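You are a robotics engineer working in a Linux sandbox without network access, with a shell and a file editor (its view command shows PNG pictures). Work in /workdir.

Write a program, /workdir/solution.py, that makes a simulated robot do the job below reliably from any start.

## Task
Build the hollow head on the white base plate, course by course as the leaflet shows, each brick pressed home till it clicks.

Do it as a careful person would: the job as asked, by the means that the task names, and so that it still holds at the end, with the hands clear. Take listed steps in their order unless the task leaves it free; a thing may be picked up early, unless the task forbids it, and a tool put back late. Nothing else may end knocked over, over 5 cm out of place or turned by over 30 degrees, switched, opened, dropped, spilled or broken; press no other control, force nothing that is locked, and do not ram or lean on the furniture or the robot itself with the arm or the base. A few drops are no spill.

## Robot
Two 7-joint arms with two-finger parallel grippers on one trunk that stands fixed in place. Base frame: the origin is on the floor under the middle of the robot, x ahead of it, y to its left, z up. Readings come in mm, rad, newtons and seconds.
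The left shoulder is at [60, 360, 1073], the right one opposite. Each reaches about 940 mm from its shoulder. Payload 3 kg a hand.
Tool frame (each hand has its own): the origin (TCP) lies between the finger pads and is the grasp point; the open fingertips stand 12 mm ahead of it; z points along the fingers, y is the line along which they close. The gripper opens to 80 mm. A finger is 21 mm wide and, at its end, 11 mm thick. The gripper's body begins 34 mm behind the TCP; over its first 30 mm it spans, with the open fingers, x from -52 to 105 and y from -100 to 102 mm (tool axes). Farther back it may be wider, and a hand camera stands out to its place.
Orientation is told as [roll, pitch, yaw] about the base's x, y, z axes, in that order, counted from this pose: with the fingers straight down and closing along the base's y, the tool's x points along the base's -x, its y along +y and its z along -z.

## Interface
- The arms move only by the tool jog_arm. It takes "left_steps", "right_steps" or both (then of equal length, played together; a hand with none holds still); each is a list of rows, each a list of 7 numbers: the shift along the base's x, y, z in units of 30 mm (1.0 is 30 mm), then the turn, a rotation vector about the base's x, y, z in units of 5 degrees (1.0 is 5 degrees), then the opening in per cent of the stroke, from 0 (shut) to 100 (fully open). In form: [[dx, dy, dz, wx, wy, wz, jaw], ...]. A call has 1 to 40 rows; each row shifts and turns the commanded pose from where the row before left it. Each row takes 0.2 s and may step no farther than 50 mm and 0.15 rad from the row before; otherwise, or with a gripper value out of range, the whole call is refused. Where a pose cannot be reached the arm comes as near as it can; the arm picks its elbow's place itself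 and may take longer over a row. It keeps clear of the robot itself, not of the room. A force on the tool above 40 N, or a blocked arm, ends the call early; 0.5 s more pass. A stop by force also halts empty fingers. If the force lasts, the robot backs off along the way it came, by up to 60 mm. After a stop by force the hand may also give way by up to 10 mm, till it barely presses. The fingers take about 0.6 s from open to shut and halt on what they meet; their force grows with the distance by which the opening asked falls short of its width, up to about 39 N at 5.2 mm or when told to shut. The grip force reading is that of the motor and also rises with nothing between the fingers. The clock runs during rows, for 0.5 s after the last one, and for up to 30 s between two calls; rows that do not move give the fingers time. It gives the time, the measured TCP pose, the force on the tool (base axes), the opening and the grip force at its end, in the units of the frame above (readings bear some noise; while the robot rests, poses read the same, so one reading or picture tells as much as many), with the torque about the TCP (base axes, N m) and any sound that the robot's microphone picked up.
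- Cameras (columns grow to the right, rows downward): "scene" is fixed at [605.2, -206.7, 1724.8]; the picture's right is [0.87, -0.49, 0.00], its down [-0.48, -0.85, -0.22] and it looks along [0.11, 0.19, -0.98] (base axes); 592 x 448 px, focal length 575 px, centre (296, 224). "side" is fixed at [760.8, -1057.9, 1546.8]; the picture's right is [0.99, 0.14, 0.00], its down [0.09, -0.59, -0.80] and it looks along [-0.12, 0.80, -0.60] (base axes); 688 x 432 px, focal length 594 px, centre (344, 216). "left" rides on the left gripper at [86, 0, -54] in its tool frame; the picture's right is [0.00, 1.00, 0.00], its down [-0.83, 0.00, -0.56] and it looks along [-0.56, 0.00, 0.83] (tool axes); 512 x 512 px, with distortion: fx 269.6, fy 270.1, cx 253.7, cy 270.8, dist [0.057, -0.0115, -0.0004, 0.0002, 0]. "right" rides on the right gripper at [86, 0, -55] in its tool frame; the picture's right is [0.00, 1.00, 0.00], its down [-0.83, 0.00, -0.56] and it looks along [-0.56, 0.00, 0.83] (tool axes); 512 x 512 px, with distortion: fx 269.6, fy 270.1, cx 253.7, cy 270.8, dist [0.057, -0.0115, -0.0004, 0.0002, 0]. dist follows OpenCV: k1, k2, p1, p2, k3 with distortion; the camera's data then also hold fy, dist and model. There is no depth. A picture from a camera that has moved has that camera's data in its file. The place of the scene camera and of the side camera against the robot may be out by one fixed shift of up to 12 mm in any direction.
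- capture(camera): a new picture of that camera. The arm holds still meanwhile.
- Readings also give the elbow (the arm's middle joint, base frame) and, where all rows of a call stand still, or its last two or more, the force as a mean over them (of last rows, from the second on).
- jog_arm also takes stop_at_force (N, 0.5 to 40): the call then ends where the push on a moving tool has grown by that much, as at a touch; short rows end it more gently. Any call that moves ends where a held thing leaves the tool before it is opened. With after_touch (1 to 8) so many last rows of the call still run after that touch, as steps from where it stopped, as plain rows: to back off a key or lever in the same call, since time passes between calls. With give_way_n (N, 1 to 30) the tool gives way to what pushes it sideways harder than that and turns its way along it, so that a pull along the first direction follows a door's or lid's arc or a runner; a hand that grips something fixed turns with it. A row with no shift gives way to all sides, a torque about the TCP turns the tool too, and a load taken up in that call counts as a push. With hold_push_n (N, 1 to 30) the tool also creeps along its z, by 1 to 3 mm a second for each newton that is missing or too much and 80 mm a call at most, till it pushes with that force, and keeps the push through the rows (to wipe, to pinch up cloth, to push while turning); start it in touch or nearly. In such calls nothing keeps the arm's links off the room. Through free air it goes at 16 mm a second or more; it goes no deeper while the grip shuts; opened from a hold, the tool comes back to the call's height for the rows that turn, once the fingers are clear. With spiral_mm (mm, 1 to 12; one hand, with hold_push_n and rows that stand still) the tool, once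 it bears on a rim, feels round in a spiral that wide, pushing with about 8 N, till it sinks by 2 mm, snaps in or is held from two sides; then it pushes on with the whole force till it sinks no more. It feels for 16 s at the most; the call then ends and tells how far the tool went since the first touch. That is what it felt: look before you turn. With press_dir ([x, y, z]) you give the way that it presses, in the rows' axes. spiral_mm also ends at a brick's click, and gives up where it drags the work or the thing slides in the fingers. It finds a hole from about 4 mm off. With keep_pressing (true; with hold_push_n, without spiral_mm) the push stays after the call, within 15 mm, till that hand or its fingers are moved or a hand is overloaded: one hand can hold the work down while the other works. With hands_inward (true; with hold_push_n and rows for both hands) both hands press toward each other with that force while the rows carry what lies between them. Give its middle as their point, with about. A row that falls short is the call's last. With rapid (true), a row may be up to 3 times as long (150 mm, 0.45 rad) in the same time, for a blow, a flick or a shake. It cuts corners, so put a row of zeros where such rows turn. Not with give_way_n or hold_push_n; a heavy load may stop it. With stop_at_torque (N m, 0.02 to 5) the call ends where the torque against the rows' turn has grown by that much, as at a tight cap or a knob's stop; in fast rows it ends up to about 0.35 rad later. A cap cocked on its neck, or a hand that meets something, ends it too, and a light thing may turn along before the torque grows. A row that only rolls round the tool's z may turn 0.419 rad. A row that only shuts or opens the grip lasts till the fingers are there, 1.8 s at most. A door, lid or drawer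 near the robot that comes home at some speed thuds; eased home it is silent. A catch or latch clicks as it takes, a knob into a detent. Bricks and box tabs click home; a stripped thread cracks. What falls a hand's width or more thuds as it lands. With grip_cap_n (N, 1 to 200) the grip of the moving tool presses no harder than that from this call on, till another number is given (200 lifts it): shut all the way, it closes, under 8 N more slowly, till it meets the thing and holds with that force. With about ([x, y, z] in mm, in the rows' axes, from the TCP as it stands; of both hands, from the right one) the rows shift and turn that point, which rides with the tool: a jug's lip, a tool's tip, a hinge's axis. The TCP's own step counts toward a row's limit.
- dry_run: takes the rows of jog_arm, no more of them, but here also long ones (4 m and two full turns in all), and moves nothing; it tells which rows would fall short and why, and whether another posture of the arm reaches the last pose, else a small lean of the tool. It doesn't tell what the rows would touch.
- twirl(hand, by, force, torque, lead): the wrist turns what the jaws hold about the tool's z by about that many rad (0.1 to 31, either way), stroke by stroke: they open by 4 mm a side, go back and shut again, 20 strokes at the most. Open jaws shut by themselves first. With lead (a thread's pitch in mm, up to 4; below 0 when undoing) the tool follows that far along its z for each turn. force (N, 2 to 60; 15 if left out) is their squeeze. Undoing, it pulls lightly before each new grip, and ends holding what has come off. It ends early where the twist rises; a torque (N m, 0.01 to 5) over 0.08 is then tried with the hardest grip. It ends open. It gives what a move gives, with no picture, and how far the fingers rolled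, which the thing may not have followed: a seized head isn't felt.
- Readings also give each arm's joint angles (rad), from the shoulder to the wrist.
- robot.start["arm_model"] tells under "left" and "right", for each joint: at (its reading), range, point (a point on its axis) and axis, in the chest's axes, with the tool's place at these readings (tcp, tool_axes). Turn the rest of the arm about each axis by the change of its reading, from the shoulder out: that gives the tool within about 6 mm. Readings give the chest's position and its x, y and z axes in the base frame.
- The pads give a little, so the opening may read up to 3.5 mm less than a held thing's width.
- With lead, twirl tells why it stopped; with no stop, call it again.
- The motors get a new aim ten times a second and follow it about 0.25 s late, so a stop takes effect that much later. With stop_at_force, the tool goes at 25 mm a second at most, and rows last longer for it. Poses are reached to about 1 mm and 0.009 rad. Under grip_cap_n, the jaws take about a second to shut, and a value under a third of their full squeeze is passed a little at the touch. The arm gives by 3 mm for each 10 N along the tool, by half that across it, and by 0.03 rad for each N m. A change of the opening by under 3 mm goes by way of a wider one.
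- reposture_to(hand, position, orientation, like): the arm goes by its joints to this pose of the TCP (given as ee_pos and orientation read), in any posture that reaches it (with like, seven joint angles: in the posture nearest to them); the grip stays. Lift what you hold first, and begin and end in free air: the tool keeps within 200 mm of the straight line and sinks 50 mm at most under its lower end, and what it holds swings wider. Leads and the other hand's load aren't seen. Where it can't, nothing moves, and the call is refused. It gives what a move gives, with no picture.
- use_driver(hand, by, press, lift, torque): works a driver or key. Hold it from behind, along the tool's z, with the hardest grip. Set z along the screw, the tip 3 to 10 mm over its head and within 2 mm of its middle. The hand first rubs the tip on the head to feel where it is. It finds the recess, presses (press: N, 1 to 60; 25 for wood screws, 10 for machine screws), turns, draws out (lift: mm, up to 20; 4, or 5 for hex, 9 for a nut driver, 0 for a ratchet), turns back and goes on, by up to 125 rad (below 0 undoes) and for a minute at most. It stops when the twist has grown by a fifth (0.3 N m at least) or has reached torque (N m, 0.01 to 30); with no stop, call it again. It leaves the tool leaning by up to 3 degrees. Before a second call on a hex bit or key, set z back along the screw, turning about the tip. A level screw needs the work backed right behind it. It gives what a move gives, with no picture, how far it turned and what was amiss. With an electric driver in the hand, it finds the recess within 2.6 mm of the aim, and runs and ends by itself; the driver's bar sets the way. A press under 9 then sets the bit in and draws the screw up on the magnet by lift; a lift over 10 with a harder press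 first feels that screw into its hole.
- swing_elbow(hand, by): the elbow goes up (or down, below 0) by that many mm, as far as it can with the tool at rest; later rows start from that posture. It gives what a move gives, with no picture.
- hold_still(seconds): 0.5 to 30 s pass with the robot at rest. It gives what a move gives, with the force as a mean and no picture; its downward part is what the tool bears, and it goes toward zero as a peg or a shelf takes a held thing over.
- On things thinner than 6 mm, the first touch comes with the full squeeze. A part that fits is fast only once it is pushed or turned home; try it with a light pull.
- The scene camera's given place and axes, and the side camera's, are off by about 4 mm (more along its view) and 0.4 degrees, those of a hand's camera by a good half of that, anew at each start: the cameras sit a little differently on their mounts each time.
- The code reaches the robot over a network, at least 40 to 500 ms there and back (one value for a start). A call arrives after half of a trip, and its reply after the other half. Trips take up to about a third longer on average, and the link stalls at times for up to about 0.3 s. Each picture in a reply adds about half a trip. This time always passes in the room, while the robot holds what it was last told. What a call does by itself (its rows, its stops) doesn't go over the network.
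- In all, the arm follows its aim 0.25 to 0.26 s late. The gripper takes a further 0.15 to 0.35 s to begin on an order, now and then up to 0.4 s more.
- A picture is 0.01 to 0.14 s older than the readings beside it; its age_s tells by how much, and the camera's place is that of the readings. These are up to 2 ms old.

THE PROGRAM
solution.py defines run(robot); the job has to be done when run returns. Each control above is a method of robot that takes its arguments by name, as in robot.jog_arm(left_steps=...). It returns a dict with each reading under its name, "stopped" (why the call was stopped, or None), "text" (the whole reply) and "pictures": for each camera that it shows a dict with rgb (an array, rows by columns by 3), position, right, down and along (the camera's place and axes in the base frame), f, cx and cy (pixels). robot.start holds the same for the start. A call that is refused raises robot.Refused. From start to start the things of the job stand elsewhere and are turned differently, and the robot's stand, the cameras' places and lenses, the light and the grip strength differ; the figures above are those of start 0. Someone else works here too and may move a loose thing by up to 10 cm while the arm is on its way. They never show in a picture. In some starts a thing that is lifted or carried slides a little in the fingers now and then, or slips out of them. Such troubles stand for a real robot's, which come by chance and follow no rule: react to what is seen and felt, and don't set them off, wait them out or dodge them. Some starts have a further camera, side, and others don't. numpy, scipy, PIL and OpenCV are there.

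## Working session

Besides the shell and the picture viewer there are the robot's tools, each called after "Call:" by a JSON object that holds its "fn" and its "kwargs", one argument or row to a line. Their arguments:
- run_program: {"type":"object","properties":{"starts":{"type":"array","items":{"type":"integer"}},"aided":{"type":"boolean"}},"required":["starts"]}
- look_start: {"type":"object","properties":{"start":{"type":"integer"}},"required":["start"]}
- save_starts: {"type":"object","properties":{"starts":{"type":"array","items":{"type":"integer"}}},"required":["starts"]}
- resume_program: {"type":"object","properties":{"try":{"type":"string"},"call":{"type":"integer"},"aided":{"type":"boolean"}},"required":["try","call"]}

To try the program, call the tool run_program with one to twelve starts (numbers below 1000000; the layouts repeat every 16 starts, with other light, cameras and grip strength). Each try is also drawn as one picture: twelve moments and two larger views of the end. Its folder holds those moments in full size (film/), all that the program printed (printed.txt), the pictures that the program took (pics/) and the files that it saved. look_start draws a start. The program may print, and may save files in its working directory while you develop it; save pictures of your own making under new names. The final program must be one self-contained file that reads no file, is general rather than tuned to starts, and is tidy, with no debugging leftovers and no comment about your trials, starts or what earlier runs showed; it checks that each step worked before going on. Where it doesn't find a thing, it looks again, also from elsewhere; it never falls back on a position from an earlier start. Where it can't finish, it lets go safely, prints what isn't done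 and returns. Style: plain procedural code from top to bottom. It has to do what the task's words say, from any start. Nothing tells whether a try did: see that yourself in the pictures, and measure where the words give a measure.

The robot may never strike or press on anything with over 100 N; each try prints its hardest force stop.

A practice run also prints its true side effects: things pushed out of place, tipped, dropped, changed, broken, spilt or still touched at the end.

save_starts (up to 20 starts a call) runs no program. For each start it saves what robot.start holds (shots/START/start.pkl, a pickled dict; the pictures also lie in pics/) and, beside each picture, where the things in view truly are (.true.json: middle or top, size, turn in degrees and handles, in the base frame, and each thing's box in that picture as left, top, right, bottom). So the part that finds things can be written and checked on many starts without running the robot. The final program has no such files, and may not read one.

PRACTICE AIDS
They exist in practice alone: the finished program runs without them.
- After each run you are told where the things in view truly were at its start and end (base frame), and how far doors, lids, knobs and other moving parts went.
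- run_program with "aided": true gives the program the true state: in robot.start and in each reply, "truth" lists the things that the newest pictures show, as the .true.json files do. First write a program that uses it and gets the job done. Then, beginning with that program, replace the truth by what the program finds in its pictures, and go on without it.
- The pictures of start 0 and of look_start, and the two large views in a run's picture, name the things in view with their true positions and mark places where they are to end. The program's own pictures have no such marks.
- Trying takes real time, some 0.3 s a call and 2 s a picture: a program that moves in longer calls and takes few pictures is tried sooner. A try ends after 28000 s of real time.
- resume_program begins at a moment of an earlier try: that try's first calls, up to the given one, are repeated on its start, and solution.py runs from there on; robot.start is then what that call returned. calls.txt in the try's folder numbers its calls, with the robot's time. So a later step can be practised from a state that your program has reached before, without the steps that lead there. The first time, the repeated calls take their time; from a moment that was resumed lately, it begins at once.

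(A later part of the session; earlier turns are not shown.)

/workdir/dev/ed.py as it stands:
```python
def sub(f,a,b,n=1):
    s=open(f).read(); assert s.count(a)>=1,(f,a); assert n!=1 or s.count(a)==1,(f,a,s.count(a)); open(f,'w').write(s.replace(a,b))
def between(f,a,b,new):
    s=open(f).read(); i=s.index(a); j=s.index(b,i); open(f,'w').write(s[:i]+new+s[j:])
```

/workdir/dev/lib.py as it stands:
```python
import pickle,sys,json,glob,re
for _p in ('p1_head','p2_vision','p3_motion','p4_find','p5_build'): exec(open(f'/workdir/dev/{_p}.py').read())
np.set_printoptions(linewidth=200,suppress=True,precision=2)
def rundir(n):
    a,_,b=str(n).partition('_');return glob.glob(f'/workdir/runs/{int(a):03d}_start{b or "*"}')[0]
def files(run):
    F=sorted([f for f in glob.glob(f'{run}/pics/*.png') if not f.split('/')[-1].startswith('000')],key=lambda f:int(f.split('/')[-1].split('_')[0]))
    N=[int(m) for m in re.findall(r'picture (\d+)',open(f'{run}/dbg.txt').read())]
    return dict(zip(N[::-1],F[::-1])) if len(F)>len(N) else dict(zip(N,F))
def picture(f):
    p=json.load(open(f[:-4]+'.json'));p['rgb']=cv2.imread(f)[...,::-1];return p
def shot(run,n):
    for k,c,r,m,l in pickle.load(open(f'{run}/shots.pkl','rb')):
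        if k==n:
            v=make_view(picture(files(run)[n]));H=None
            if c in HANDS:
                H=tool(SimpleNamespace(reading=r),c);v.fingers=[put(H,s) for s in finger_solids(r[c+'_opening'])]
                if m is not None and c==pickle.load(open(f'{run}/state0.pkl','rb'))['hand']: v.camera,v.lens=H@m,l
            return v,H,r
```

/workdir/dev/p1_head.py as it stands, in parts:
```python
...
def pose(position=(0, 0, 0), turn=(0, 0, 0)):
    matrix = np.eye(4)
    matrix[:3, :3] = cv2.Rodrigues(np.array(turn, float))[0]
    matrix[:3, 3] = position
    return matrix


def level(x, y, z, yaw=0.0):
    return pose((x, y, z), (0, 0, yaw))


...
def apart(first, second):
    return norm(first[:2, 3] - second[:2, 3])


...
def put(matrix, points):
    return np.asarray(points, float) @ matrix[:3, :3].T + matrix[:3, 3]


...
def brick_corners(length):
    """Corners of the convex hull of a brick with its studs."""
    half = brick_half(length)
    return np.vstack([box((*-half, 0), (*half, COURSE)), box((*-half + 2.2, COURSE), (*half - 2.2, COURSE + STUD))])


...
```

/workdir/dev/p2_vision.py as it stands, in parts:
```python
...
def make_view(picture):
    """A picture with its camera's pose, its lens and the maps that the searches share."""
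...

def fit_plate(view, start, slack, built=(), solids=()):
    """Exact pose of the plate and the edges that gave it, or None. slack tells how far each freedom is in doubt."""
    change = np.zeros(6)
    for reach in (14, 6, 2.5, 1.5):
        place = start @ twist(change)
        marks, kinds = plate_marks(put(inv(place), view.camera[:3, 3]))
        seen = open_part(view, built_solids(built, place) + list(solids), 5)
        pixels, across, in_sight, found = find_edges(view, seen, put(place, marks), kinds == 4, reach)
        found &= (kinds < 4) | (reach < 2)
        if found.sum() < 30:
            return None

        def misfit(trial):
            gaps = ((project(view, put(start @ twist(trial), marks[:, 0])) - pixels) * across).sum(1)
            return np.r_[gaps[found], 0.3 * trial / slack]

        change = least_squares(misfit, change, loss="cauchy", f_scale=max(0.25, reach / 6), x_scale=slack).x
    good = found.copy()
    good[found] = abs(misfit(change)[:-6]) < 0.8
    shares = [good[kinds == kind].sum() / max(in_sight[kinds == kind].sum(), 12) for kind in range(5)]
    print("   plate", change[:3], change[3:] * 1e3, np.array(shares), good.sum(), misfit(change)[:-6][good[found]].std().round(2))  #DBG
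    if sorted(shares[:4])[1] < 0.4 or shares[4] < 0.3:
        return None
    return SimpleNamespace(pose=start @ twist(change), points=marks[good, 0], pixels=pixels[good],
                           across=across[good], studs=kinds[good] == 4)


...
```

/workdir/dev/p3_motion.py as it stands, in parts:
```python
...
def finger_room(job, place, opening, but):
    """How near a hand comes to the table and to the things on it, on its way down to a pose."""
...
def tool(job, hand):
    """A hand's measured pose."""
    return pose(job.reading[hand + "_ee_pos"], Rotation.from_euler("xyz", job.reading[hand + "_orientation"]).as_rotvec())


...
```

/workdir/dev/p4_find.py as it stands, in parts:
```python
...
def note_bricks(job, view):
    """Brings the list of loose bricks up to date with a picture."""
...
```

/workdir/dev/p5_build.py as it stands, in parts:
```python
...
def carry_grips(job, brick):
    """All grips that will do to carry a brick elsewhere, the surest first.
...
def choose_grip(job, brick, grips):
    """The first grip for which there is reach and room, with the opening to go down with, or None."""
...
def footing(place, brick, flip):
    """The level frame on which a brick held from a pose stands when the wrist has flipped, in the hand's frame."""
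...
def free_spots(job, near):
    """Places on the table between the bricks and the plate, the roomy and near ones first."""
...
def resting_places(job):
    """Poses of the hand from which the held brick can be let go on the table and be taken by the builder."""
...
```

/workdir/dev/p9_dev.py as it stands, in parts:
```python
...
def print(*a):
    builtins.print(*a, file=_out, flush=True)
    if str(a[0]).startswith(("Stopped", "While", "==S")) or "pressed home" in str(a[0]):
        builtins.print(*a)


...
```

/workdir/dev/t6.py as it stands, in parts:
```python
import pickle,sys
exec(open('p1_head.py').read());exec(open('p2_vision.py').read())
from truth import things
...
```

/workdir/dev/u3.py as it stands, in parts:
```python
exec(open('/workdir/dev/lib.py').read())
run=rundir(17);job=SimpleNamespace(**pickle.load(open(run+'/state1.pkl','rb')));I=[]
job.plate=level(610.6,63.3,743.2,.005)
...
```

View /workdir/view/a.png

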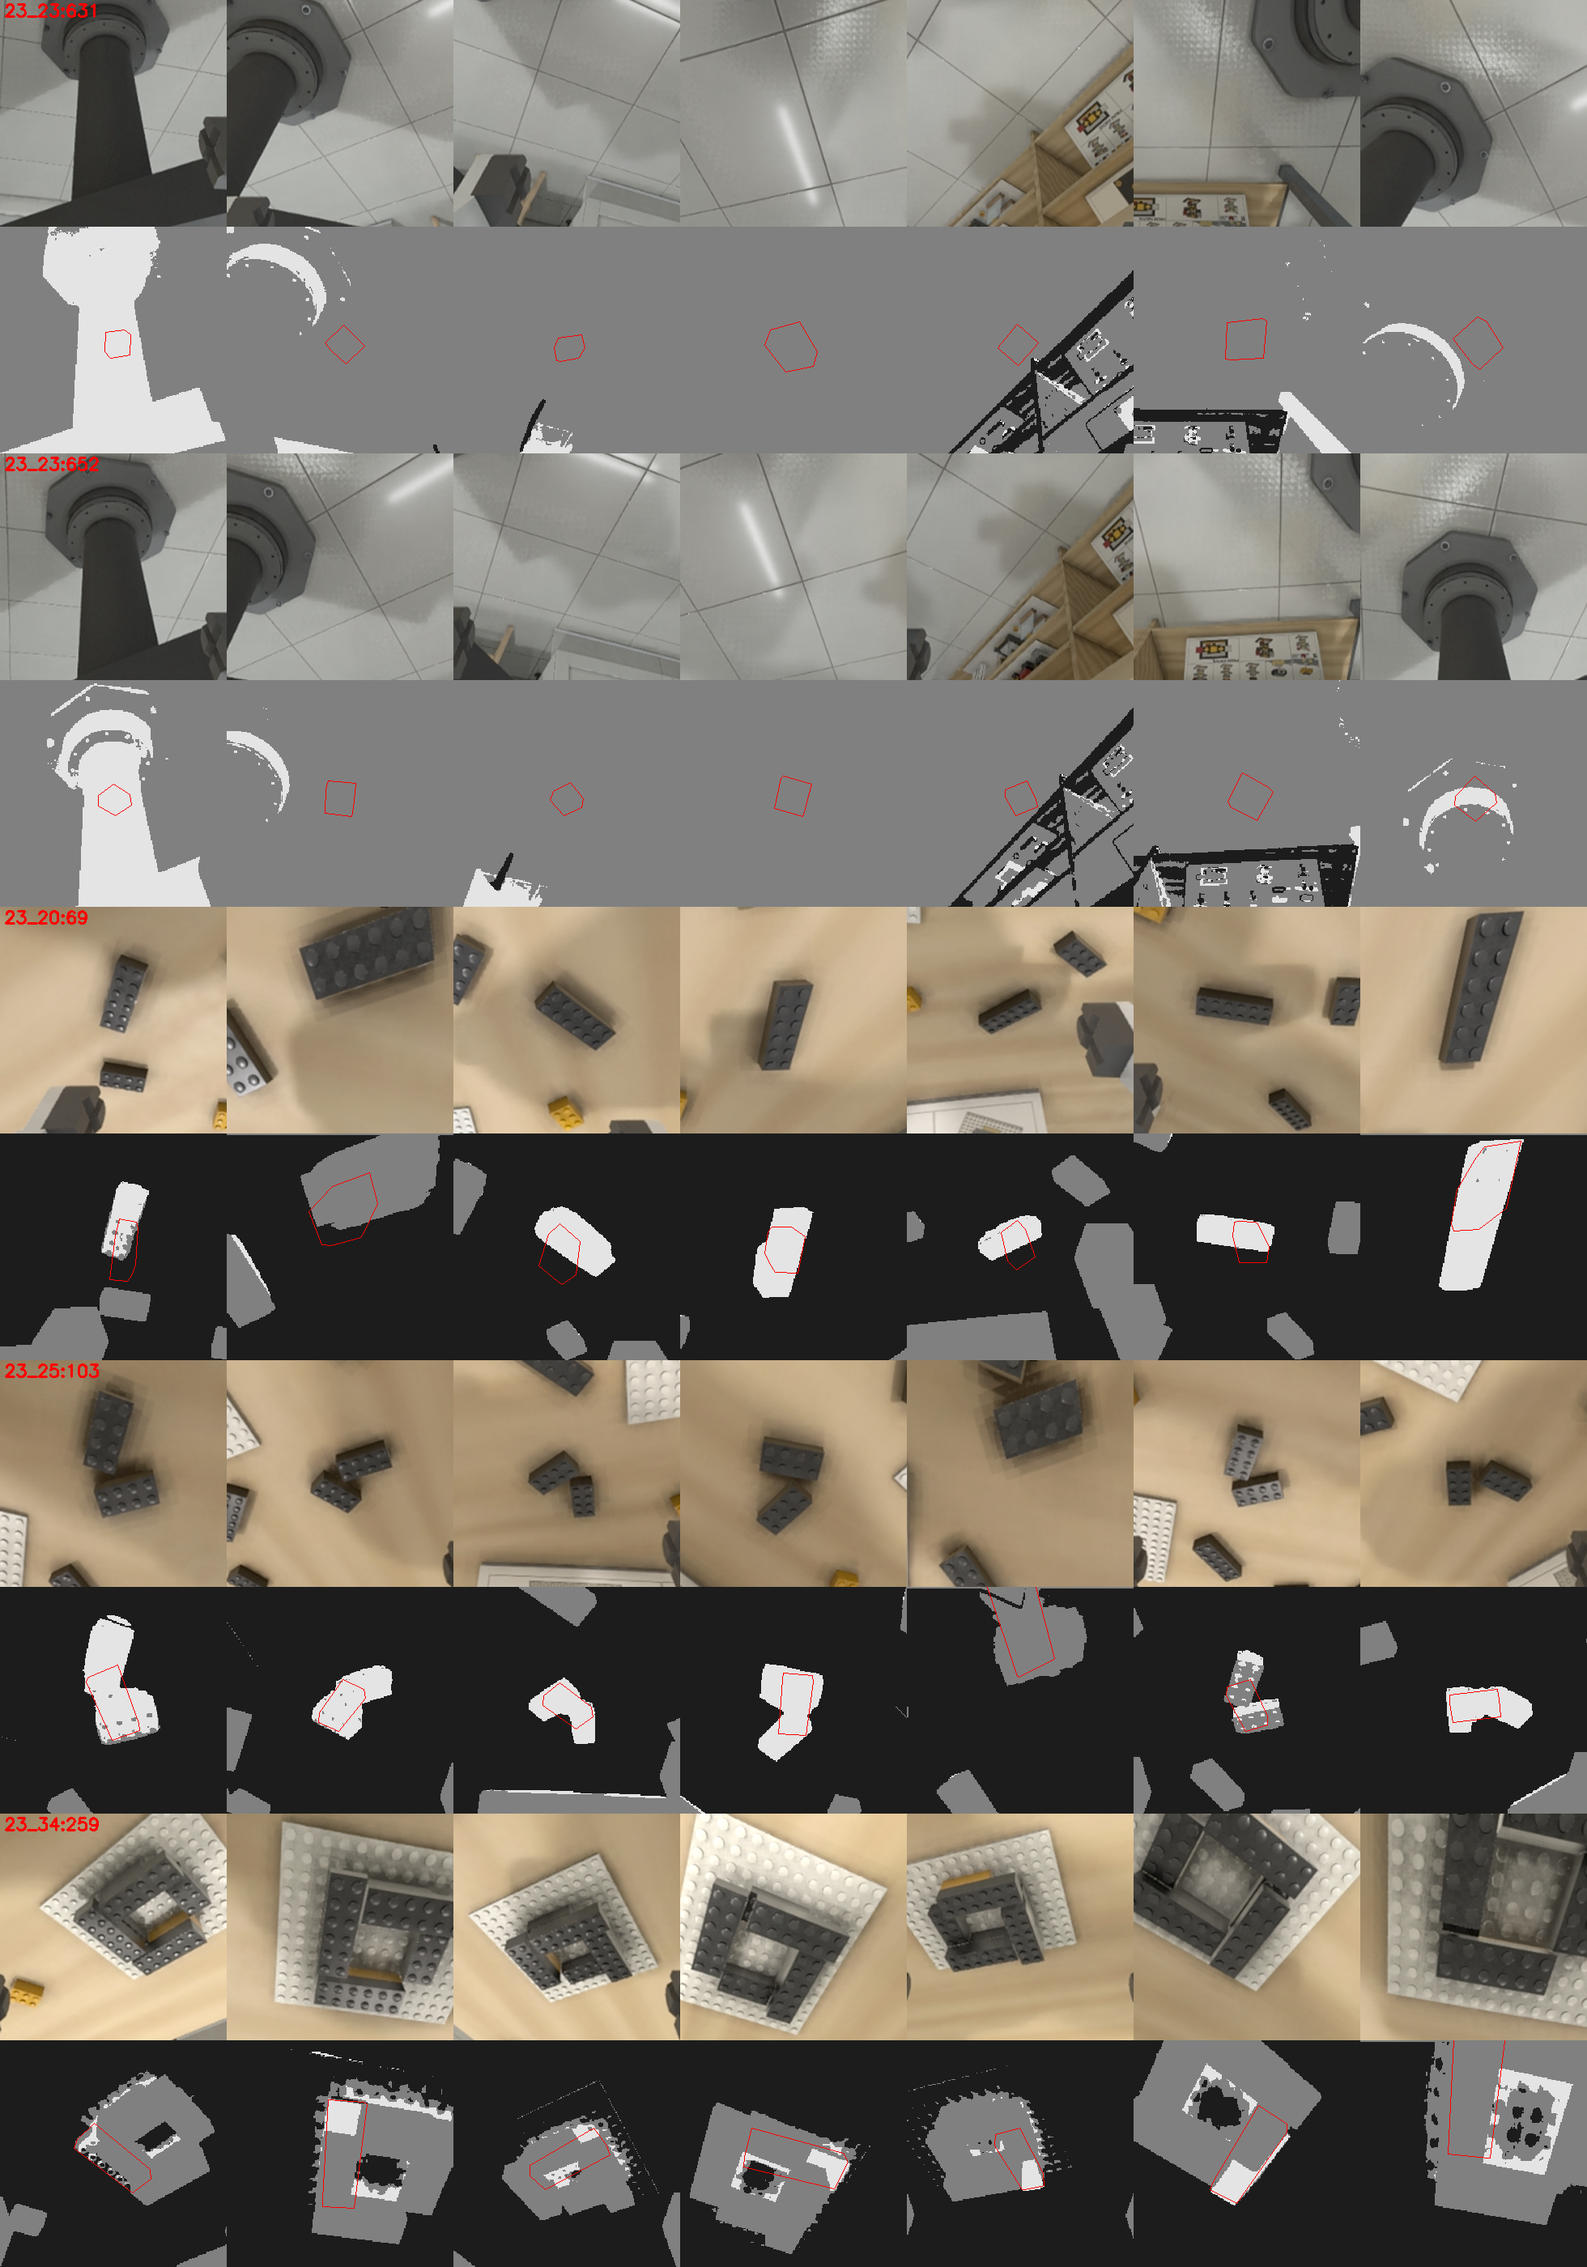

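```bash
cd /workdir/dev; mkdir -p old/r23 && cp p*.py old/r23/; python3 - <<'E'
exec(open('ed.py').read())
sub('p2_vision.py','''def fit_plate(view, start, slack, built=(), solids=()):
    """Exact pose of the plate and the edges that gave it, or None. slack tells how far each freedom is in doubt."""
    change = np.zeros(6)
    for reach in (14, 6, 2.5, 1.5):''','''def fit_plate(view, start, slack, built=(), solids=(), reaches=(14, 6, 2.5, 1.5)):
    """Exact pose of the plate and the edges that gave it, or None.

    slack tells how far each freedom is in doubt, reaches how many pixels off the edges are sought, pass by pass.
    """
    change = np.zeros(6)
    for reach in reaches:''')
exec(open('lib.py').read())
run=rundir('23_17');st=pickle.load(open(run+'/state3.pkl','rb'));job=SimpleNamespace(**st)
P=level(565.8,1.57,job.plate[2,3],np.radians(-96.66))
for n in (156,158):
    v,H,r=shot(run,n)
    for re_ in ((14,6,2.5,1.5),(6,2.5,1.5),(4,2.5,1.5),(2.5,2.5,1.5)):
        e=fit_plate(v,P,np.array([5,5,1,.01,.01,.05]),job.built,[put(H@pose((0,0,-15.5)),brick_corners(4))],re_)
        print(n,re_,e is not None)
run=rundir('23_20');st=pickle.load(open(run+'/state1.pkl','rb'));job=SimpleNamespace(**st)
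print([(b.colour,b.length,b.pose[:2,3],round(b.grain,2)) for b in job.loose if apart(b.pose,pose((550,250,0)))<90])
for n in range(51,70,2):
    v,H,r=shot(run,n);note_bricks(job,v)
    print(n,[(b.colour,b.length,b.pose[:2,3].round(),round(b.grain,2),round(b.misfit,2)) for b in job.loose if apart(b.pose,pose((550,250,0)))<70 and b.colour=='black'])
st,s,ns,T=pickle.load(open(rundir('23_34')+'/stray259.pkl','rb'));job=SimpleNamespace(**st)
s.pose=pose((670.22,132.56,759.44),Rotation.from_euler('xyz',[2.05,5.53,51.39],degrees=True).as_rotvec())@pose((0,0,-4.8))
g,o=choose_grip(job,s,carry_grips(job,s));H=s.pose@g.pose;print(o,H,footing(H,s,0))
job.load=SimpleNamespace(hand=g.hand,brick=s,pose=footing(H,s,0),source=H)
job.reading={g.hand+'_ee_pos':H[:3,3],g.hand+'_orientation':Rotation.from_matrix(H[:3,:3]).as_euler('xyz'),g.hand+'_opening':16.2}
print(next(resting_places(job))[:3,3]);sp=free_spots(job,H[:3,3]);print(len(sp));pl=level(*sp[0])@inv(job.load.pose);print(finger_room(job,pl,28,None))
E
```

```text
   plate [0.   0.   0.16] [1.33 0.8  2.59] [1.   0.5  0.91 1.   0.98] 311 0.26
156 (14, 6, 2.5, 1.5) True
   plate [0.   0.   0.16] [1.35 0.76 2.56] [1.   0.5  0.91 1.   0.98] 311 0.26
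156 (6, 2.5, 1.5) True
   plate [0.   0.   0.16] [1.36 0.78 2.57] [1.   0.5  0.91 1.   0.98] 311 0.26
156 (4, 2.5, 1.5) True
   plate [0.   0.   0.16] [1.35 0.77 2.57] [1.   0.5  0.91 1.   0.98] 311 0.26
156 (2.5, 2.5, 1.5) True
   plate [-0.93 -0.59  0.62] [-14.54 -17.74  -5.5 ] [1.   0.   0.43 1.   0.26] 132 0.26
158 (14, 6, 2.5, 1.5) False
   plate [-0.31  0.06  0.27] [ 2.32 -0.78  3.16] [1.   0.5  0.94 1.   0.98] 311 0.26
158 (6, 2.5, 1.5) True
   plate [-0.31  0.06  0.27] [ 2.32 -0.79  3.15] [1.   0.5  0.94 1.   0.98] 311 0.26
158 (4, 2.5, 1.5) True
   plate [-0.31  0.06  0.27] [ 2.31 -0.78  3.15] [1.   0.5  0.94 1.   0.98] 311 0.26
158 (2.5, 2.5, 1.5) True
[('black', 6, array([572.32, 269.52]), np.float64(1.72)), ('black', 4, array([541.59, 210.57]), np.float64(0.73)), ('yellow', 3, array([605.6 , 195.07]), np.float64(0.92))]
51 [('black', 6, array([570., 269.]), np.float64(0.51), np.float64(0.94)), ('black', 4, array([499., 271.]), np.float64(0.48), np.float64(0.64))]
53 [('black', 6, array([570., 269.]), np.float64(0.63), np.float64(0.32)), ('black', 4, array([499., 271.]), np.float64(0.51), np.float64(0.96))]
55 [('black', 4, array([500., 271.]), np.float64(0.6), np.float64(0.69))]
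57 [('black', 6, array([571., 269.]), np.float64(0.67), np.float64(0.34)), ('black', 4, array([500., 271.]), np.float64(0.84), np.float64(0.35))]
59 [('black', 6, array([571., 269.]), np.float64(0.67), np.float64(0.34)), ('black', 4, array([500., 271.]), np.float64(0.6), np.float64(0.7))]
61 [('black', 6, array([570., 269.]), np.float64(0.64), np.float64(0.77))]
63 [('black', 6, array([570., 269.]), np.float64(0.64), np.float64(0.44)), ('black', 4, array([499., 271.]), np.float64(0.57), np.float64(0.93))]
65 [('black', 6, array([571., 268.]), np.float64(0.86), np.float64(0.51)), ('black', 4, array([499., 270.]), np.float64(0.75), np.float64(0.57))]
67 [('black', 6, array([570., 269.]), np.float64(0.69), np.float64(0.39)), ('black', 4, array([499., 270.]), np.float64(0.7), np.float64(0.32))]
69 [('black', 4, array([499., 270.]), np.float64(0.7), np.float64(0.32))]
23.354558225316737 [[  0.58  -0.78   0.23 658.18]
 [  0.72   0.63   0.29 117.54]
 [ -0.37  -0.     0.93 775.25]
 [  0.     0.     0.     1.  ]] [[  0.93  -0.    -0.37  26.6 ]
 [  0.     1.    -0.    -0.  ]
 [  0.37  -0.     0.93 -14.24]
 [  0.     0.     0.     1.  ]]
[658.18 117.54 775.25]
0Traceback (most recent call last):
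  File "<stdin>", line 30, in <module>
IndexError: list index out of range
```

```bash
cd /workdir/dev; grep -h "== part 0" ../runs/02[13]_*/dbg.txt | awk '{printf "%s ", $11}'; echo; python3 - <<'E'
exec(open('lib.py').read())
# all landings of runs 20-23: how steady is the offset, and does it end in a click
import collections
rows=[]
for f in sorted(glob.glob('/workdir/runs/02[0-3]_*/dbg.txt')):
    for part in open(f).read().split('== part')[1:]:
        if part.split()[0]=='13': continue
        for seq in re.split(r'\n  plate .* end .*',part)[1:]:
            O=np.array([[float(x) for x in m.split()] for m in re.findall(r'    off \[([^\]]*)\]',seq)])
            if len(O): rows.append((f.split('/')[-2],part.split()[0],O,'click' in seq))
print(len(rows),'seeks; touch lateral percentiles',np.percentile([norm(r[2][0,:2]) for r in rows],[0,1,2,5,10,50,90,100]))
print('touch z',np.percentile([r[2][0,2] for r in rows],[0,1,2,5,10,50,90,95,100]))
print('final off of clicked: |along|',np.percentile([abs(r[2][-1,0]) for r in rows if r[3]],[50,90,99,100]),'|across|',np.percentile([abs(r[2][-1,1]) for r in rows if r[3]],[50,90,99,100]),'z',np.percentile([r[2][-1,2] for r in rows if r[3]],[0,10,50,90,100]))
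print('pecks',np.percentile([len(r[2])-1 for r in rows if r[3]],[10,50,90,99,100]))
for thr in (.06,.1):
  for k in (2,3):
    hits=[(r[0][-9:],r[1],i,len(r[2]),r[3]) for r in rows for i in [next((i for i in range(k,len(r[2])) if np.ptp(r[2][i-k+1:i+1,:2],axis=0).max()<thr and norm(r[2][i,:2])<.8),None)] if i]
    print(thr,k,len(hits),hits[:14])
E
```

```text
18 18 18 18 18 18 18 18 16 18 18 18 18 18 16 18 18 18 18 0 16 
358 seeks; touch lateral percentiles [0.34 0.72 0.81 1.13 1.55 2.69 4.22 5.72]
touch z [-0.36 -0.13 -0.12  1.11  1.27  1.6   1.87  2.04  5.03]
final off of clicked: |along| [0.09 0.26 0.52 2.78] |across| [0.06 0.15 0.41 3.59] z [-0.04  1.24  1.35  1.43  5.03]
pecks [ 1.  2.  6. 10. 19.]
0.06 2 18 [('0_start14', '0', 2, 4, True), ('0_start14', '10', 2, 4, True), ('20_start3', '7', 2, 5, True), ('20_start5', '2', 2, 4, True), ('20_start5', '3', 2, 4, True), ('21_start0', '9', 5, 9, True), ('21_start1', '15', 2, 3, True), ('1_start10', '1', 3, 6, True), ('1_start10', '7', 2, 5, True), ('1_start15', '12', 3, 9, True), ('21_start2', '14', 4, 5, True), ('21_start7', '0', 3, 5, True), ('2_start18', '2', 6, 25, False), ('3_start20', '1', 2, 25, False)]
0.06 3 3 [('1_start10', '7', 3, 5, True), ('3_start20', '1', 3, 25, False), ('3_start23', '12', 3, 25, False)]
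0.1 2 33 [('0_start14', '0', 2, 4, True), ('0_start14', '6', 2, 5, True), ('0_start14', '10', 2, 4, True), ('20_start3', '7', 2, 5, True), ('20_start3', '9', 2, 5, True), ('20_start5', '2', 2, 4, True), ('20_start5', '3', 2, 4, True), ('20_start5', '14', 4, 6, True), ('20_start5', '17', 2, 4, True), ('21_start0', '9', 5, 9, True), ('21_start1', '4', 2, 25, False), ('21_start1', '15', 2, 3, True), ('1_start10', '1', 3, 6, True), ('1_start10', '7', 2, 5, True)]
0.1 3 3 [('1_start10', '7', 3, 5, True), ('3_start20', '1', 3, 25, False), ('3_start23', '12', 3, 25, False)]
```

```bash
cd /workdir/dev; awk '/== part 4 /,/== part 5/' ../runs/021_start1/dbg.txt | grep -E "off|end|!" | cut -c1-100 | head -34; awk '/== part 2 /,/== part 3/' ../runs/022_start18/dbg.txt | grep -E "off|end|!" | cut -c1-100 | head -34; sed -n '1,/== part 0/p' ../runs/023_start34/dbg.txt | grep -E "picture .* s|leaflet|search"; python3 - <<'E'
exec(open('lib.py').read())
run=rundir('23_34');F=files(run);st=pickle.load(open(run+'/state0.pkl','rb'));job=SimpleNamespace(**st)
f=[f for f in F.values() if 'scene' in f][0];v=make_view(picture(f));print(f,v.wood,job.table,job.shifts)
cv2.imwrite('/workdir/view/a.png',cv2.resize(cv2.imread(f),None,fx=2,fy=2))
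E
```

```text
  plate [623.82 -18.91] -94.47 end -1.7800000000000047
    off [1.42 3.33 1.68] [-2.13 -2.75 -3.01] [-0.11  1.05  2.65] [624.58 -19.53]
    off [ 0.12 -0.38  1.75] [-1.77 -2.13 -2.71] [-0.8  -0.7   4.29] [624.59 -19.26]
    off [ 0.21 -0.29  1.69] [-2.31 -2.44 -2.95] [-0.07 -0.12  2.62] [624.56 -19.25]
    off [-0.34  0.64  1.81] [ 5.17 -1.59  5.85] [-0.31 -0.68  2.34] [624.89 -19.42]
    off [0.45 0.44 1.76] [-0.17  3.22 -0.91] [-0.42 -0.68  3.01] [624.96 -18.65]
    off [-0.56  0.12  1.75] [-0.49  3.16 -0.57] [-0.66 -0.75  3.13] [625.22 -19.03]
    off [-0.45 -0.25  1.77] [ 0.22  3.42 -0.52] [ 0.1  -0.28  2.66] [624.94 -18.91]
    off [0.28 0.34 1.76] [ 1.72 -3.89 -1.73] [ 0.03 -0.19  2.46] [624.93 -18.58]
    off [-0.78  0.09  1.78] [ 2.12 -4.2  -0.87] [ 0.24 -0.19  2.56] [624.95 -18.44]
    off [0.73 0.04 1.71] [-1.97  2.93 -0.13] [-0.11 -0.88  4.42] [625.06 -17.98]
    off [-0.69 -0.38  1.75] [-1.22  4.75 -1.37] [-0.31  0.47  2.54] [624.33 -18.61]
    off [ 0.3  -0.06  1.73] [ 1.41 -3.67 -1.4 ] [-0.02 -0.42  2.27] [624.41 -18.78]
    off [ 0.48 -0.69  1.76] [ 1.99 -4.25 -0.57] [ 0.72 -0.26  2.78] [624.16 -18.69]
    off [-0.11  0.04  1.71] [-1.14  3.61  7.75] [-0.87 -0.27  3.02] [624.81 -18.3 ]
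    off [-0.29  0.61  1.72] [ 0.92  1.86 -0.93] [-0.93 -0.43  2.14] [625.02 -18.11]
    off [1.11 0.35 1.68] [-0.34  1.92 -0.38] [-0.5   0.61  2.86] [624.94 -18.05]
    off [-0.75 -0.41  1.74] [-0.25  3.57 -3.03] [-0.13 -0.04  1.29] [624.37 -18.47]
    off [0.32 0.04 1.72] [ 2.15 -5.16 -2.96] [-0.25 -0.49  3.19] [624.6  -18.64]
    off [ 0.34 -0.31  1.7 ] [ 1.73 -4.82 -2.71] [-0.23 -0.06  3.06] [625.09 -18.12]
    off [-0.56  0.25  1.68] [-0.09  0.93  6.14] [ 0.6  -0.07  2.86] [625.09 -18.19]
    off [-0.85  0.04  1.68] [-0.28  2.65 -2.93] [-0.72 -0.32  3.79] [625.11 -18.2 ]
    off [1.09 0.25 1.68] [-0.78  3.35 -4.89] [-0.51 -0.19  2.53] [624.49 -18.26]
    off [-0.81 -0.77  1.67] [ 2.18 -5.08  4.29] [-0.32 -0.57  2.6 ] [624.8 -18.3]
    off [0.87 0.17 1.69] [-0.57  3.14  3.95] [0.51 0.13 2.35] [624.4  -18.52]
    off [-0.53 -0.5   1.68] [-0.09  3.73 -4.7 ] [-0.1  -0.04  2.43] [624.28 -18.65]
  plate [624.63 -18.63] -94.2 end -0.020000000000003126
    off [3.18 1.85 1.66] [-4.21 -4.64  3.8 ] [0.16 0.43 2.37] [624.13 -18.71]
    off [-0.26 -0.6   1.81] [-4.45 -2.29 -4.93] [-0.41 -0.57  3.02] [624.03 -19.06]
    off [0.3  0.15 1.72] [ 0.97 -0.86  2.49] [-0.82 -0.59  3.08] [623.59 -18.83]
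    off [-0.74  0.06  1.7 ] [ 0.58 -1.52  2.98] [-0.92 -0.76  4.26] [623.91 -18.7 ]
    off [0.41 0.17 1.71] [ 0.67 -2.62 -5.39] [-0.4  -0.75  3.75] [624.05 -18.5 ]
    off [ 0.15 -0.39  1.75] [ 1.29 -1.1  -6.29] [-0.08  0.46  2.08] [623.48 -19.28]
    off [-0.36 -0.16  1.74] [ 1.13 -2.32  2.8 ] [-0.36 -0.63  3.23] [623.75 -19.09]
  plate [676.02 111.32] -43.56 end -0.06000000000000316
   ! dev drop None
    off [0.71 3.56 0.88] [-8.62  2.69 -4.65] [-0.96  0.51  4.29] [676.44 111.18]
    off [0.09 0.21 1.84] [-4.43 -3.24 -5.06] [ 0.63 -0.01  2.09] [676.41 111.26]
    off [-0.14  0.4   1.84] [-0.72  1.    2.56] [-0.39 -0.28  2.89] [676.36 111.11]
    off [-0.09 -0.21  1.84] [-0.5   1.9   3.35] [-0.42  0.33  1.98] [676.57 110.97]
    off [-0.07  0.28  1.83] [-0.08  1.16  4.55] [-0.47  0.25  2.15] [676.69 110.8 ]
    off [-0.17  0.53  1.83] [ 0.08  2.28 -4.09] [-0.38  0.28  2.27] [676.73 110.83]
    off [-0.19  0.49  1.81] [-1.38  0.61 -2.59] [ 0.43 -0.93  3.4 ] [676.94 110.72]
    off [-0.21  0.81  1.79] [-0.31  1.41 -3.79] [-1.04  0.41  3.76] [677.68 110.36]
    off [-0.25  0.72  1.77] [-0.32  1.21  5.55] [-1.03  0.57  3.79] [678.22 110.42]
    off [0.91 0.46 1.81] [ 1.52 -3.16 -1.68] [-0.44  0.72  3.3 ] [678.24 109.63]
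    off [-0.39  0.52  1.76] [ 0.6  -3.57 -2.08] [-0.83  0.39  3.68] [678.48 109.74]
    off [-0.01  1.32  1.79] [ 3.4  -3.74 -1.36] [0.15 0.11 0.82] [678.6 109.7]
    off [-0.27 -0.13  1.65] [-4.71  3.14 -0.44] [-0.68  0.29  2.43] [679.22 109.47]
    off [-0.21  1.09  1.65] [-2.75  1.31 -0.6 ] [-0.73  0.16  3.07] [679.08 109.72]
    off [-0.1  -0.33  1.76] [ 1.73 -2.8   9.1 ] [-0.32  0.23  3.18] [679.36 109.48]
    off [-0.11  0.26  1.76] [ 2.01 -2.66  1.07] [ 0.04 -0.16  1.9 ] [679.25 109.56]
    off [-0.18 -0.16  1.62] [-4.45  3.44  2.64] [-0.44  0.23  3.45] [679.79 109.27]
    off [-0.2   0.83  1.76] [ 2.7  -2.73  3.57] [-0.3   0.29  2.58] [679.79 109.19]
    off [-0.57 -0.16  1.72] [ 1.37 -2.38  3.05] [-0.77  0.49  3.73] [680.04 109.14]
    off [0.72 0.31 1.61] [-3.15  2.71 -4.37] [-0.74  0.58  3.56] [680.87 108.79]
    off [0.27 0.16 1.64] [-1.86  2.7   4.47] [-0.11  0.11  2.29] [680.14 108.61]
    off [1.04 0.45 1.71] [ 2.56 -1.34 -1.58] [ 0.21 -0.25  2.17] [680.08 108.54]
    off [-1.4   0.46  1.66] [ 0.2  -1.26 -2.58] [-0.8  -0.43  3.98] [680.61 108.66]
    off [0.56 0.17 1.65] [ 2.25 -0.8  -1.57] [-0.64 -0.03  2.33] [680.52 109.18]
    off [-2.02  0.08  1.58] [ 1.85 -1.65  1.44] [-0.05 -0.63  2.36] [680.22 109.06]
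  plate [680.11 109.41] -44.23 end 1.0199999999999978
  plate [680.15 109.21] -44.24 end 1.0199999999999978
    off [0.   2.52 1.64] [ 1.25 -1.48  1.72] [-0.54 -0.18  2.59] [680.38 109.16]
    off [-0.29 -0.09  1.67] [ 3.75 -2.55 -0.32] [-0.12 -0.04  3.04] [680.63 109.01]
    off [-0.35  1.08  1.7 ] [-3.35  2.8  -0.64] [-0.52  0.33  3.35] [681.42 108.75]
    off [-0.53  0.2   1.77] [-2.3   3.41 -1.02] [-0.47  0.38  3.5 ] [681.62 108.6 ]
    off [0.41 0.48 1.72] [ 2.18 -0.8  -0.84] [-0.04  0.37  1.7 ] [681.74 108.49]
  picture 3 scene
  picture 4 side
search plate (array([673., 112., 753.]), np.float64(136.0))
leaflet [930.8  244.46 749.8 ] -35.3 {'scene': array([6., 3., 0.]), 'side': array([-6.,  0.,  0.])}
search plate (array([673., 112., 748.]), np.float64(136.0))
leaflet [936.94 242.75 739.74] -35.1 {'scene': array([ 8.73, -1.07,  0.  ]), 'side': array([ 2.73, -7.07,  0.  ])}
/workdir/runs/023_start34/pics/004_scene.png 0.54 739.7400318800944 {'scene': array([ 8.73, -1.07,  0.  ]), 'side': array([ 2.73, -7.07,  0.  ])}
```

View /workdir/view/a.png

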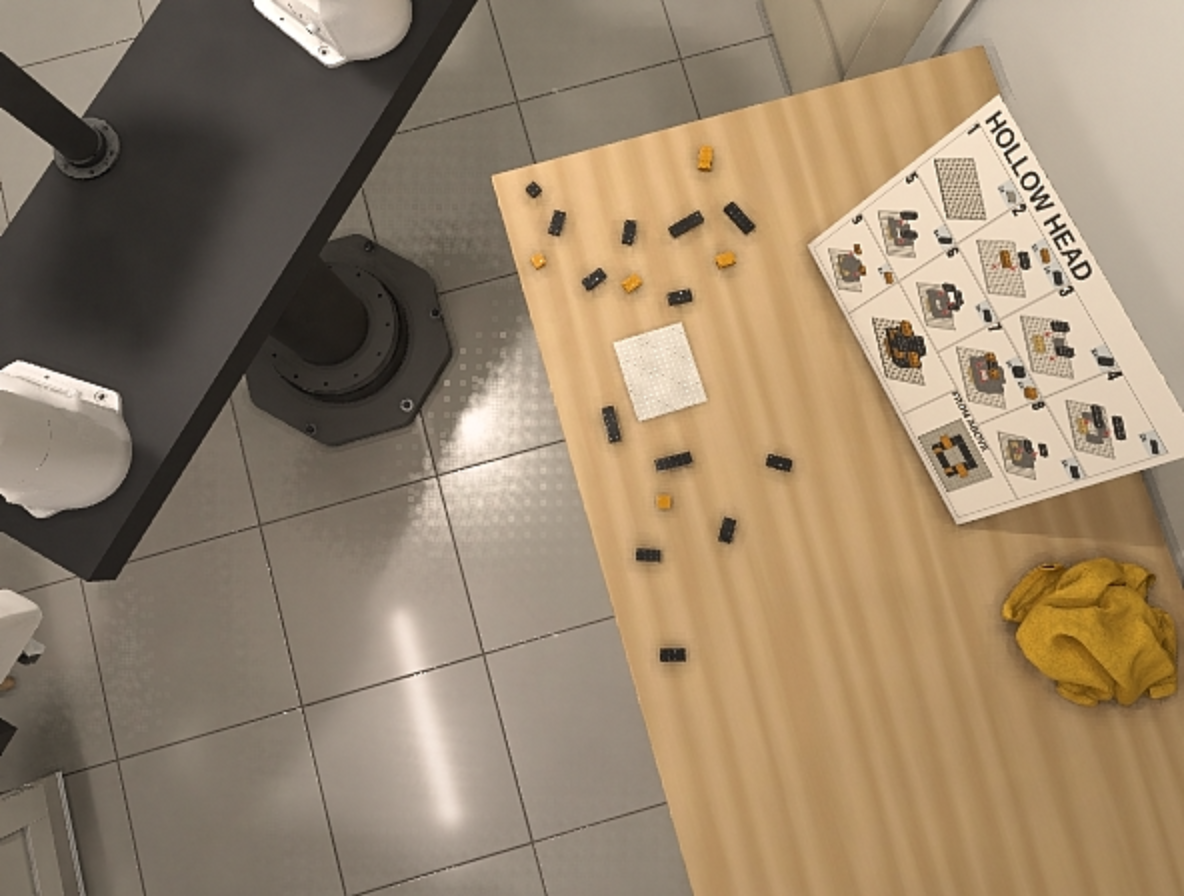

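```bash
cd /workdir/dev; wc -l p*.py; cat mk.py; cat ed.py; cat p1_head.py
```

```text
  151 p1_head.py
  325 p2_vision.py
  220 p3_motion.py
  240 p4_find.py
  439 p5_build.py
   96 p9_dev.py
 1471 total
import sys,re
# mk.py final | dev [limit] [state.pkl]
src=''.join(open(f'/workdir/dev/{p}.py').read() for p in('p1_head','p2_vision','p3_motion','p4_find','p5_build'))
if sys.argv[1]=='final':
    src=''.join(l for l in src.splitlines(True) if '#DBG' not in l)
else:
    src+=open('/workdir/dev/p9_dev.py').read()
    src+=f"\n\nLIMIT = {sys.argv[2] if len(sys.argv)>2 else 99}\nRESUME = {open(sys.argv[3],'rb').read().hex() if len(sys.argv)>3 else ''!r}\n"
import os
if sys.argv[1]!='final': src+=f"DROP = {os.environ.get('DROP','None')}\n"+open(os.environ.get('EXTRA','/dev/null')).read()
compile(src,'solution.py','exec')
open('/workdir/solution.py','w').write(src);print(len(src.splitlines()),'lines')
def sub(f,a,b,n=1):
    s=open(f).read(); assert s.count(a)>=1,(f,a); assert n!=1 or s.count(a)==1,(f,a,s.count(a)); open(f,'w').write(s.replace(a,b))
def between(f,a,b,new):
    s=open(f).read(); i=s.index(a); j=s.index(b,i); open(f,'w').write(s[:i]+new+s[j:])
"""Builds the hollow brick head of the leaflet on the white base plate.

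The arm nearer to the plate builds. It calibrates its camera on the plate, picks each brick,
measures brick and plate in one picture, sets the brick on its studs and presses till it clicks.
Bricks that it cannot take as they lie are first brought to a free spot by either arm.

Lengths are in mm and angles in rad. Poses are 4 x 4 matrices, in the base frame unless told
otherwise. A brick's origin is the middle of its underside, the plate's the middle of its top face.
A hand's origin is its TCP, with z back along the fingers, y across them and the camera toward -x.
"""
import itertools
from types import SimpleNamespace

import cv2
import numpy as np
from numpy.linalg import inv, norm
from scipy.ndimage import binary_fill_holes, gaussian_filter1d
from scipy.optimize import least_squares
from scipy.signal import find_peaks
from scipy.spatial.transform import Rotation

PITCH, COURSE, STUD, STUD_RADIUS = 8.0, 9.6, 1.7, 2.4
PLATE_HALF, PLATE_THICK = np.array([55.9, 47.9]), 3.2
LEAFLET_WIDE, LEAFLET_HIGH, LEAFLET_LEAN = 420.0, 297.0, np.radians(60)
HANDS = ("left", "right")
FINGERTIP, STROKE = 12.0, 80.0
WRIST_BACK, WRIST_ASIDE, ARM_LONG, ARM_SHORT = 207.0, 88.0, 714.0, 205.0
WRIST_MIDDLE, WRIST_PLAY = {"left": -np.pi / 4, "right": np.pi / 4}, np.radians(150)
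CRUISE = 75.0                       # height of the TCP over the table on the way
LOW_GRIP, HIGH_GRIP = 15.5, 18.6    # heights of the TCP over a held brick's underside
GIVE = 0.55                         # mm by which the arm gives way to each newton from below
GAMMA = 2.8                         # undoes the cameras' tone curve, under which blur shifts an edge
CLOSE_GRAIN = 0.9                   # mm a pixel, up to which a brick counts as seen from close by

# Where the landings of a held brick are aimed, along it and across it from its seat.
SEEK = [(0, 0)] * 8 + [(0.5, 0), (-0.5, 0), (0, 0.4), (0, -0.4), (0, 0), (0, 0)] * 2 + [(0.9, 0), (-0.9, 0)] * 2

# The leaflet's steps: step, colour, length in studs, course, middle in studs from the plate's
# middle (x to the right, y to the back), direction in degrees, and how far from its middle in that
# direction the brick is gripped, so that the fingers miss the bricks beside it.
PLAN = [SimpleNamespace(**dict(zip(("step", "colour", "length", "course", "x", "y", "way", "grip"), row))) for row in (
    (2, "yellow", 4, 0, 0, -3, 0, 0), (2, "black", 4, 0, 0, 3, 0, 0),
    (3, "black", 4, 0, -3, 0, 90, 0), (3, "black", 4, 0, 3, 0, 90, 0),
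    (4, "black", 6, 1, -1, -3, 0, 6), (4, "black", 6, 1, 1, 3, 0, -6),
    (5, "black", 6, 1, -3, 1, 90, -8), (5, "black", 6, 1, 3, -1, 90, 8),
    (6, "black", 4, 2, 0, 3, 0, 0), (6, "black", 4, 2, -3, 0, 90, 0), (6, "black", 4, 2, 3, 0, 90, 0),
    (7, "yellow", 2, 2, -2, -3, 90, -4), (7, "yellow", 2, 2, 2, -3, 90, -4), (7, "black", 2, 2, 0, -3, 0, 0),
    (8, "black", 4, 3, 0, -3, 0, 0), (8, "black", 4, 3, 0, 3, 0, 0),
    (9, "yellow", 3, 3, -3.5, 0, 0, 0), (9, "yellow", 3, 3, 3.5, 0, 0, 0))]


class Trouble(Exception):
    """A step went wrong in a way that the program cannot mend."""


# ---------------------------------------------------------------- geometry

def pose(position=(0, 0, 0), turn=(0, 0, 0)):
    matrix = np.eye(4)
    matrix[:3, :3] = cv2.Rodrigues(np.array(turn, float))[0]
    matrix[:3, 3] = position
    return matrix


def level(x, y, z, yaw=0.0):
    return pose((x, y, z), (0, 0, yaw))


def raised(matrix, by):
    return pose((0, 0, by)) @ matrix


def twist(six):
    return pose(six[:3], six[3:6])


def turn_of(matrix):
    return Rotation.from_matrix(matrix[:3, :3]).as_rotvec()


def yaw_of(matrix):
    return np.arctan2(-matrix[0, 1], matrix[1, 1])


def apart(first, second):
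    return norm(first[:2, 3] - second[:2, 3])


def wrapped(angle, period=2 * np.pi):
    return (angle + period / 2) % period - period / 2


def put(matrix, points):
    return np.asarray(points, float) @ matrix[:3, :3].T + matrix[:3, 3]


def box(low, high):
    return np.array(list(itertools.product(*zip(low, high))), float)


def grid(*axes):
    return np.stack(np.meshgrid(*axes, indexing="ij"), -1).reshape(-1, len(axes)).astype(float)


def brick_half(length):
    return np.array([length * PITCH / 2 - 0.1, PITCH - 0.1])


def brick_corners(length):
    """Corners of the convex hull of a brick with its studs."""
    half = brick_half(length)
    return np.vstack([box((*-half, 0), (*half, COURSE)), box((*-half + 2.2, COURSE), (*half - 2.2, COURSE + STUD))])


def brick_points(length):
    """Points some millimetres apart all through a brick."""
    x, y = brick_half(length)
    return grid(np.linspace(-x, x, 2 * length + 1), np.linspace(-y, y, 4), np.linspace(0, COURSE + STUD, 3))


def seat_of(part):
    """Where a part of the plan belongs, in the plate's frame."""
    return level(part.x * PITCH, part.y * PITCH, part.course * COURSE, np.radians(part.way))


def built_solids(parts, plate):
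    return [put(plate @ seat_of(part), brick_corners(part.length)) for part in parts]


def plate_solid(plate):
    return put(plate, box((*-PLATE_HALF, -PLATE_THICK), (*PLATE_HALF, STUD)))


def leaflet_solid(leaflet):
    back, up = LEAFLET_HIGH * np.cos(LEAFLET_LEAN), LEAFLET_HIGH * np.sin(LEAFLET_LEAN)
    section = [*np.linspace((-6, 0), (back - 6, up + 6), 8), (2 * back, 0)]
    return put(leaflet, [(x, y, z) for x in np.linspace(-1, 1, 15) * (LEAFLET_WIDE / 2 + 6) for y, z in section])


def finger_solids(opening):
    solids = []
    for side in (-1, 1):
        solids.append(box((-9, side * opening / 2, 1 - FINGERTIP), (9, side * (opening / 2 + 13), 6)))
        solids.append(box((-11, side * (opening / 2 + 3), 4), (11, side * (opening / 2 + 28), 40)))
    return solids


HAND_BODY = np.vstack([grid(np.linspace(-36, 52, 8), np.linspace(-102, 102, 17), (34, 110)),
                       grid(np.linspace(-105, -48, 6), np.linspace(-28, 28, 5), (34, 110))])
```

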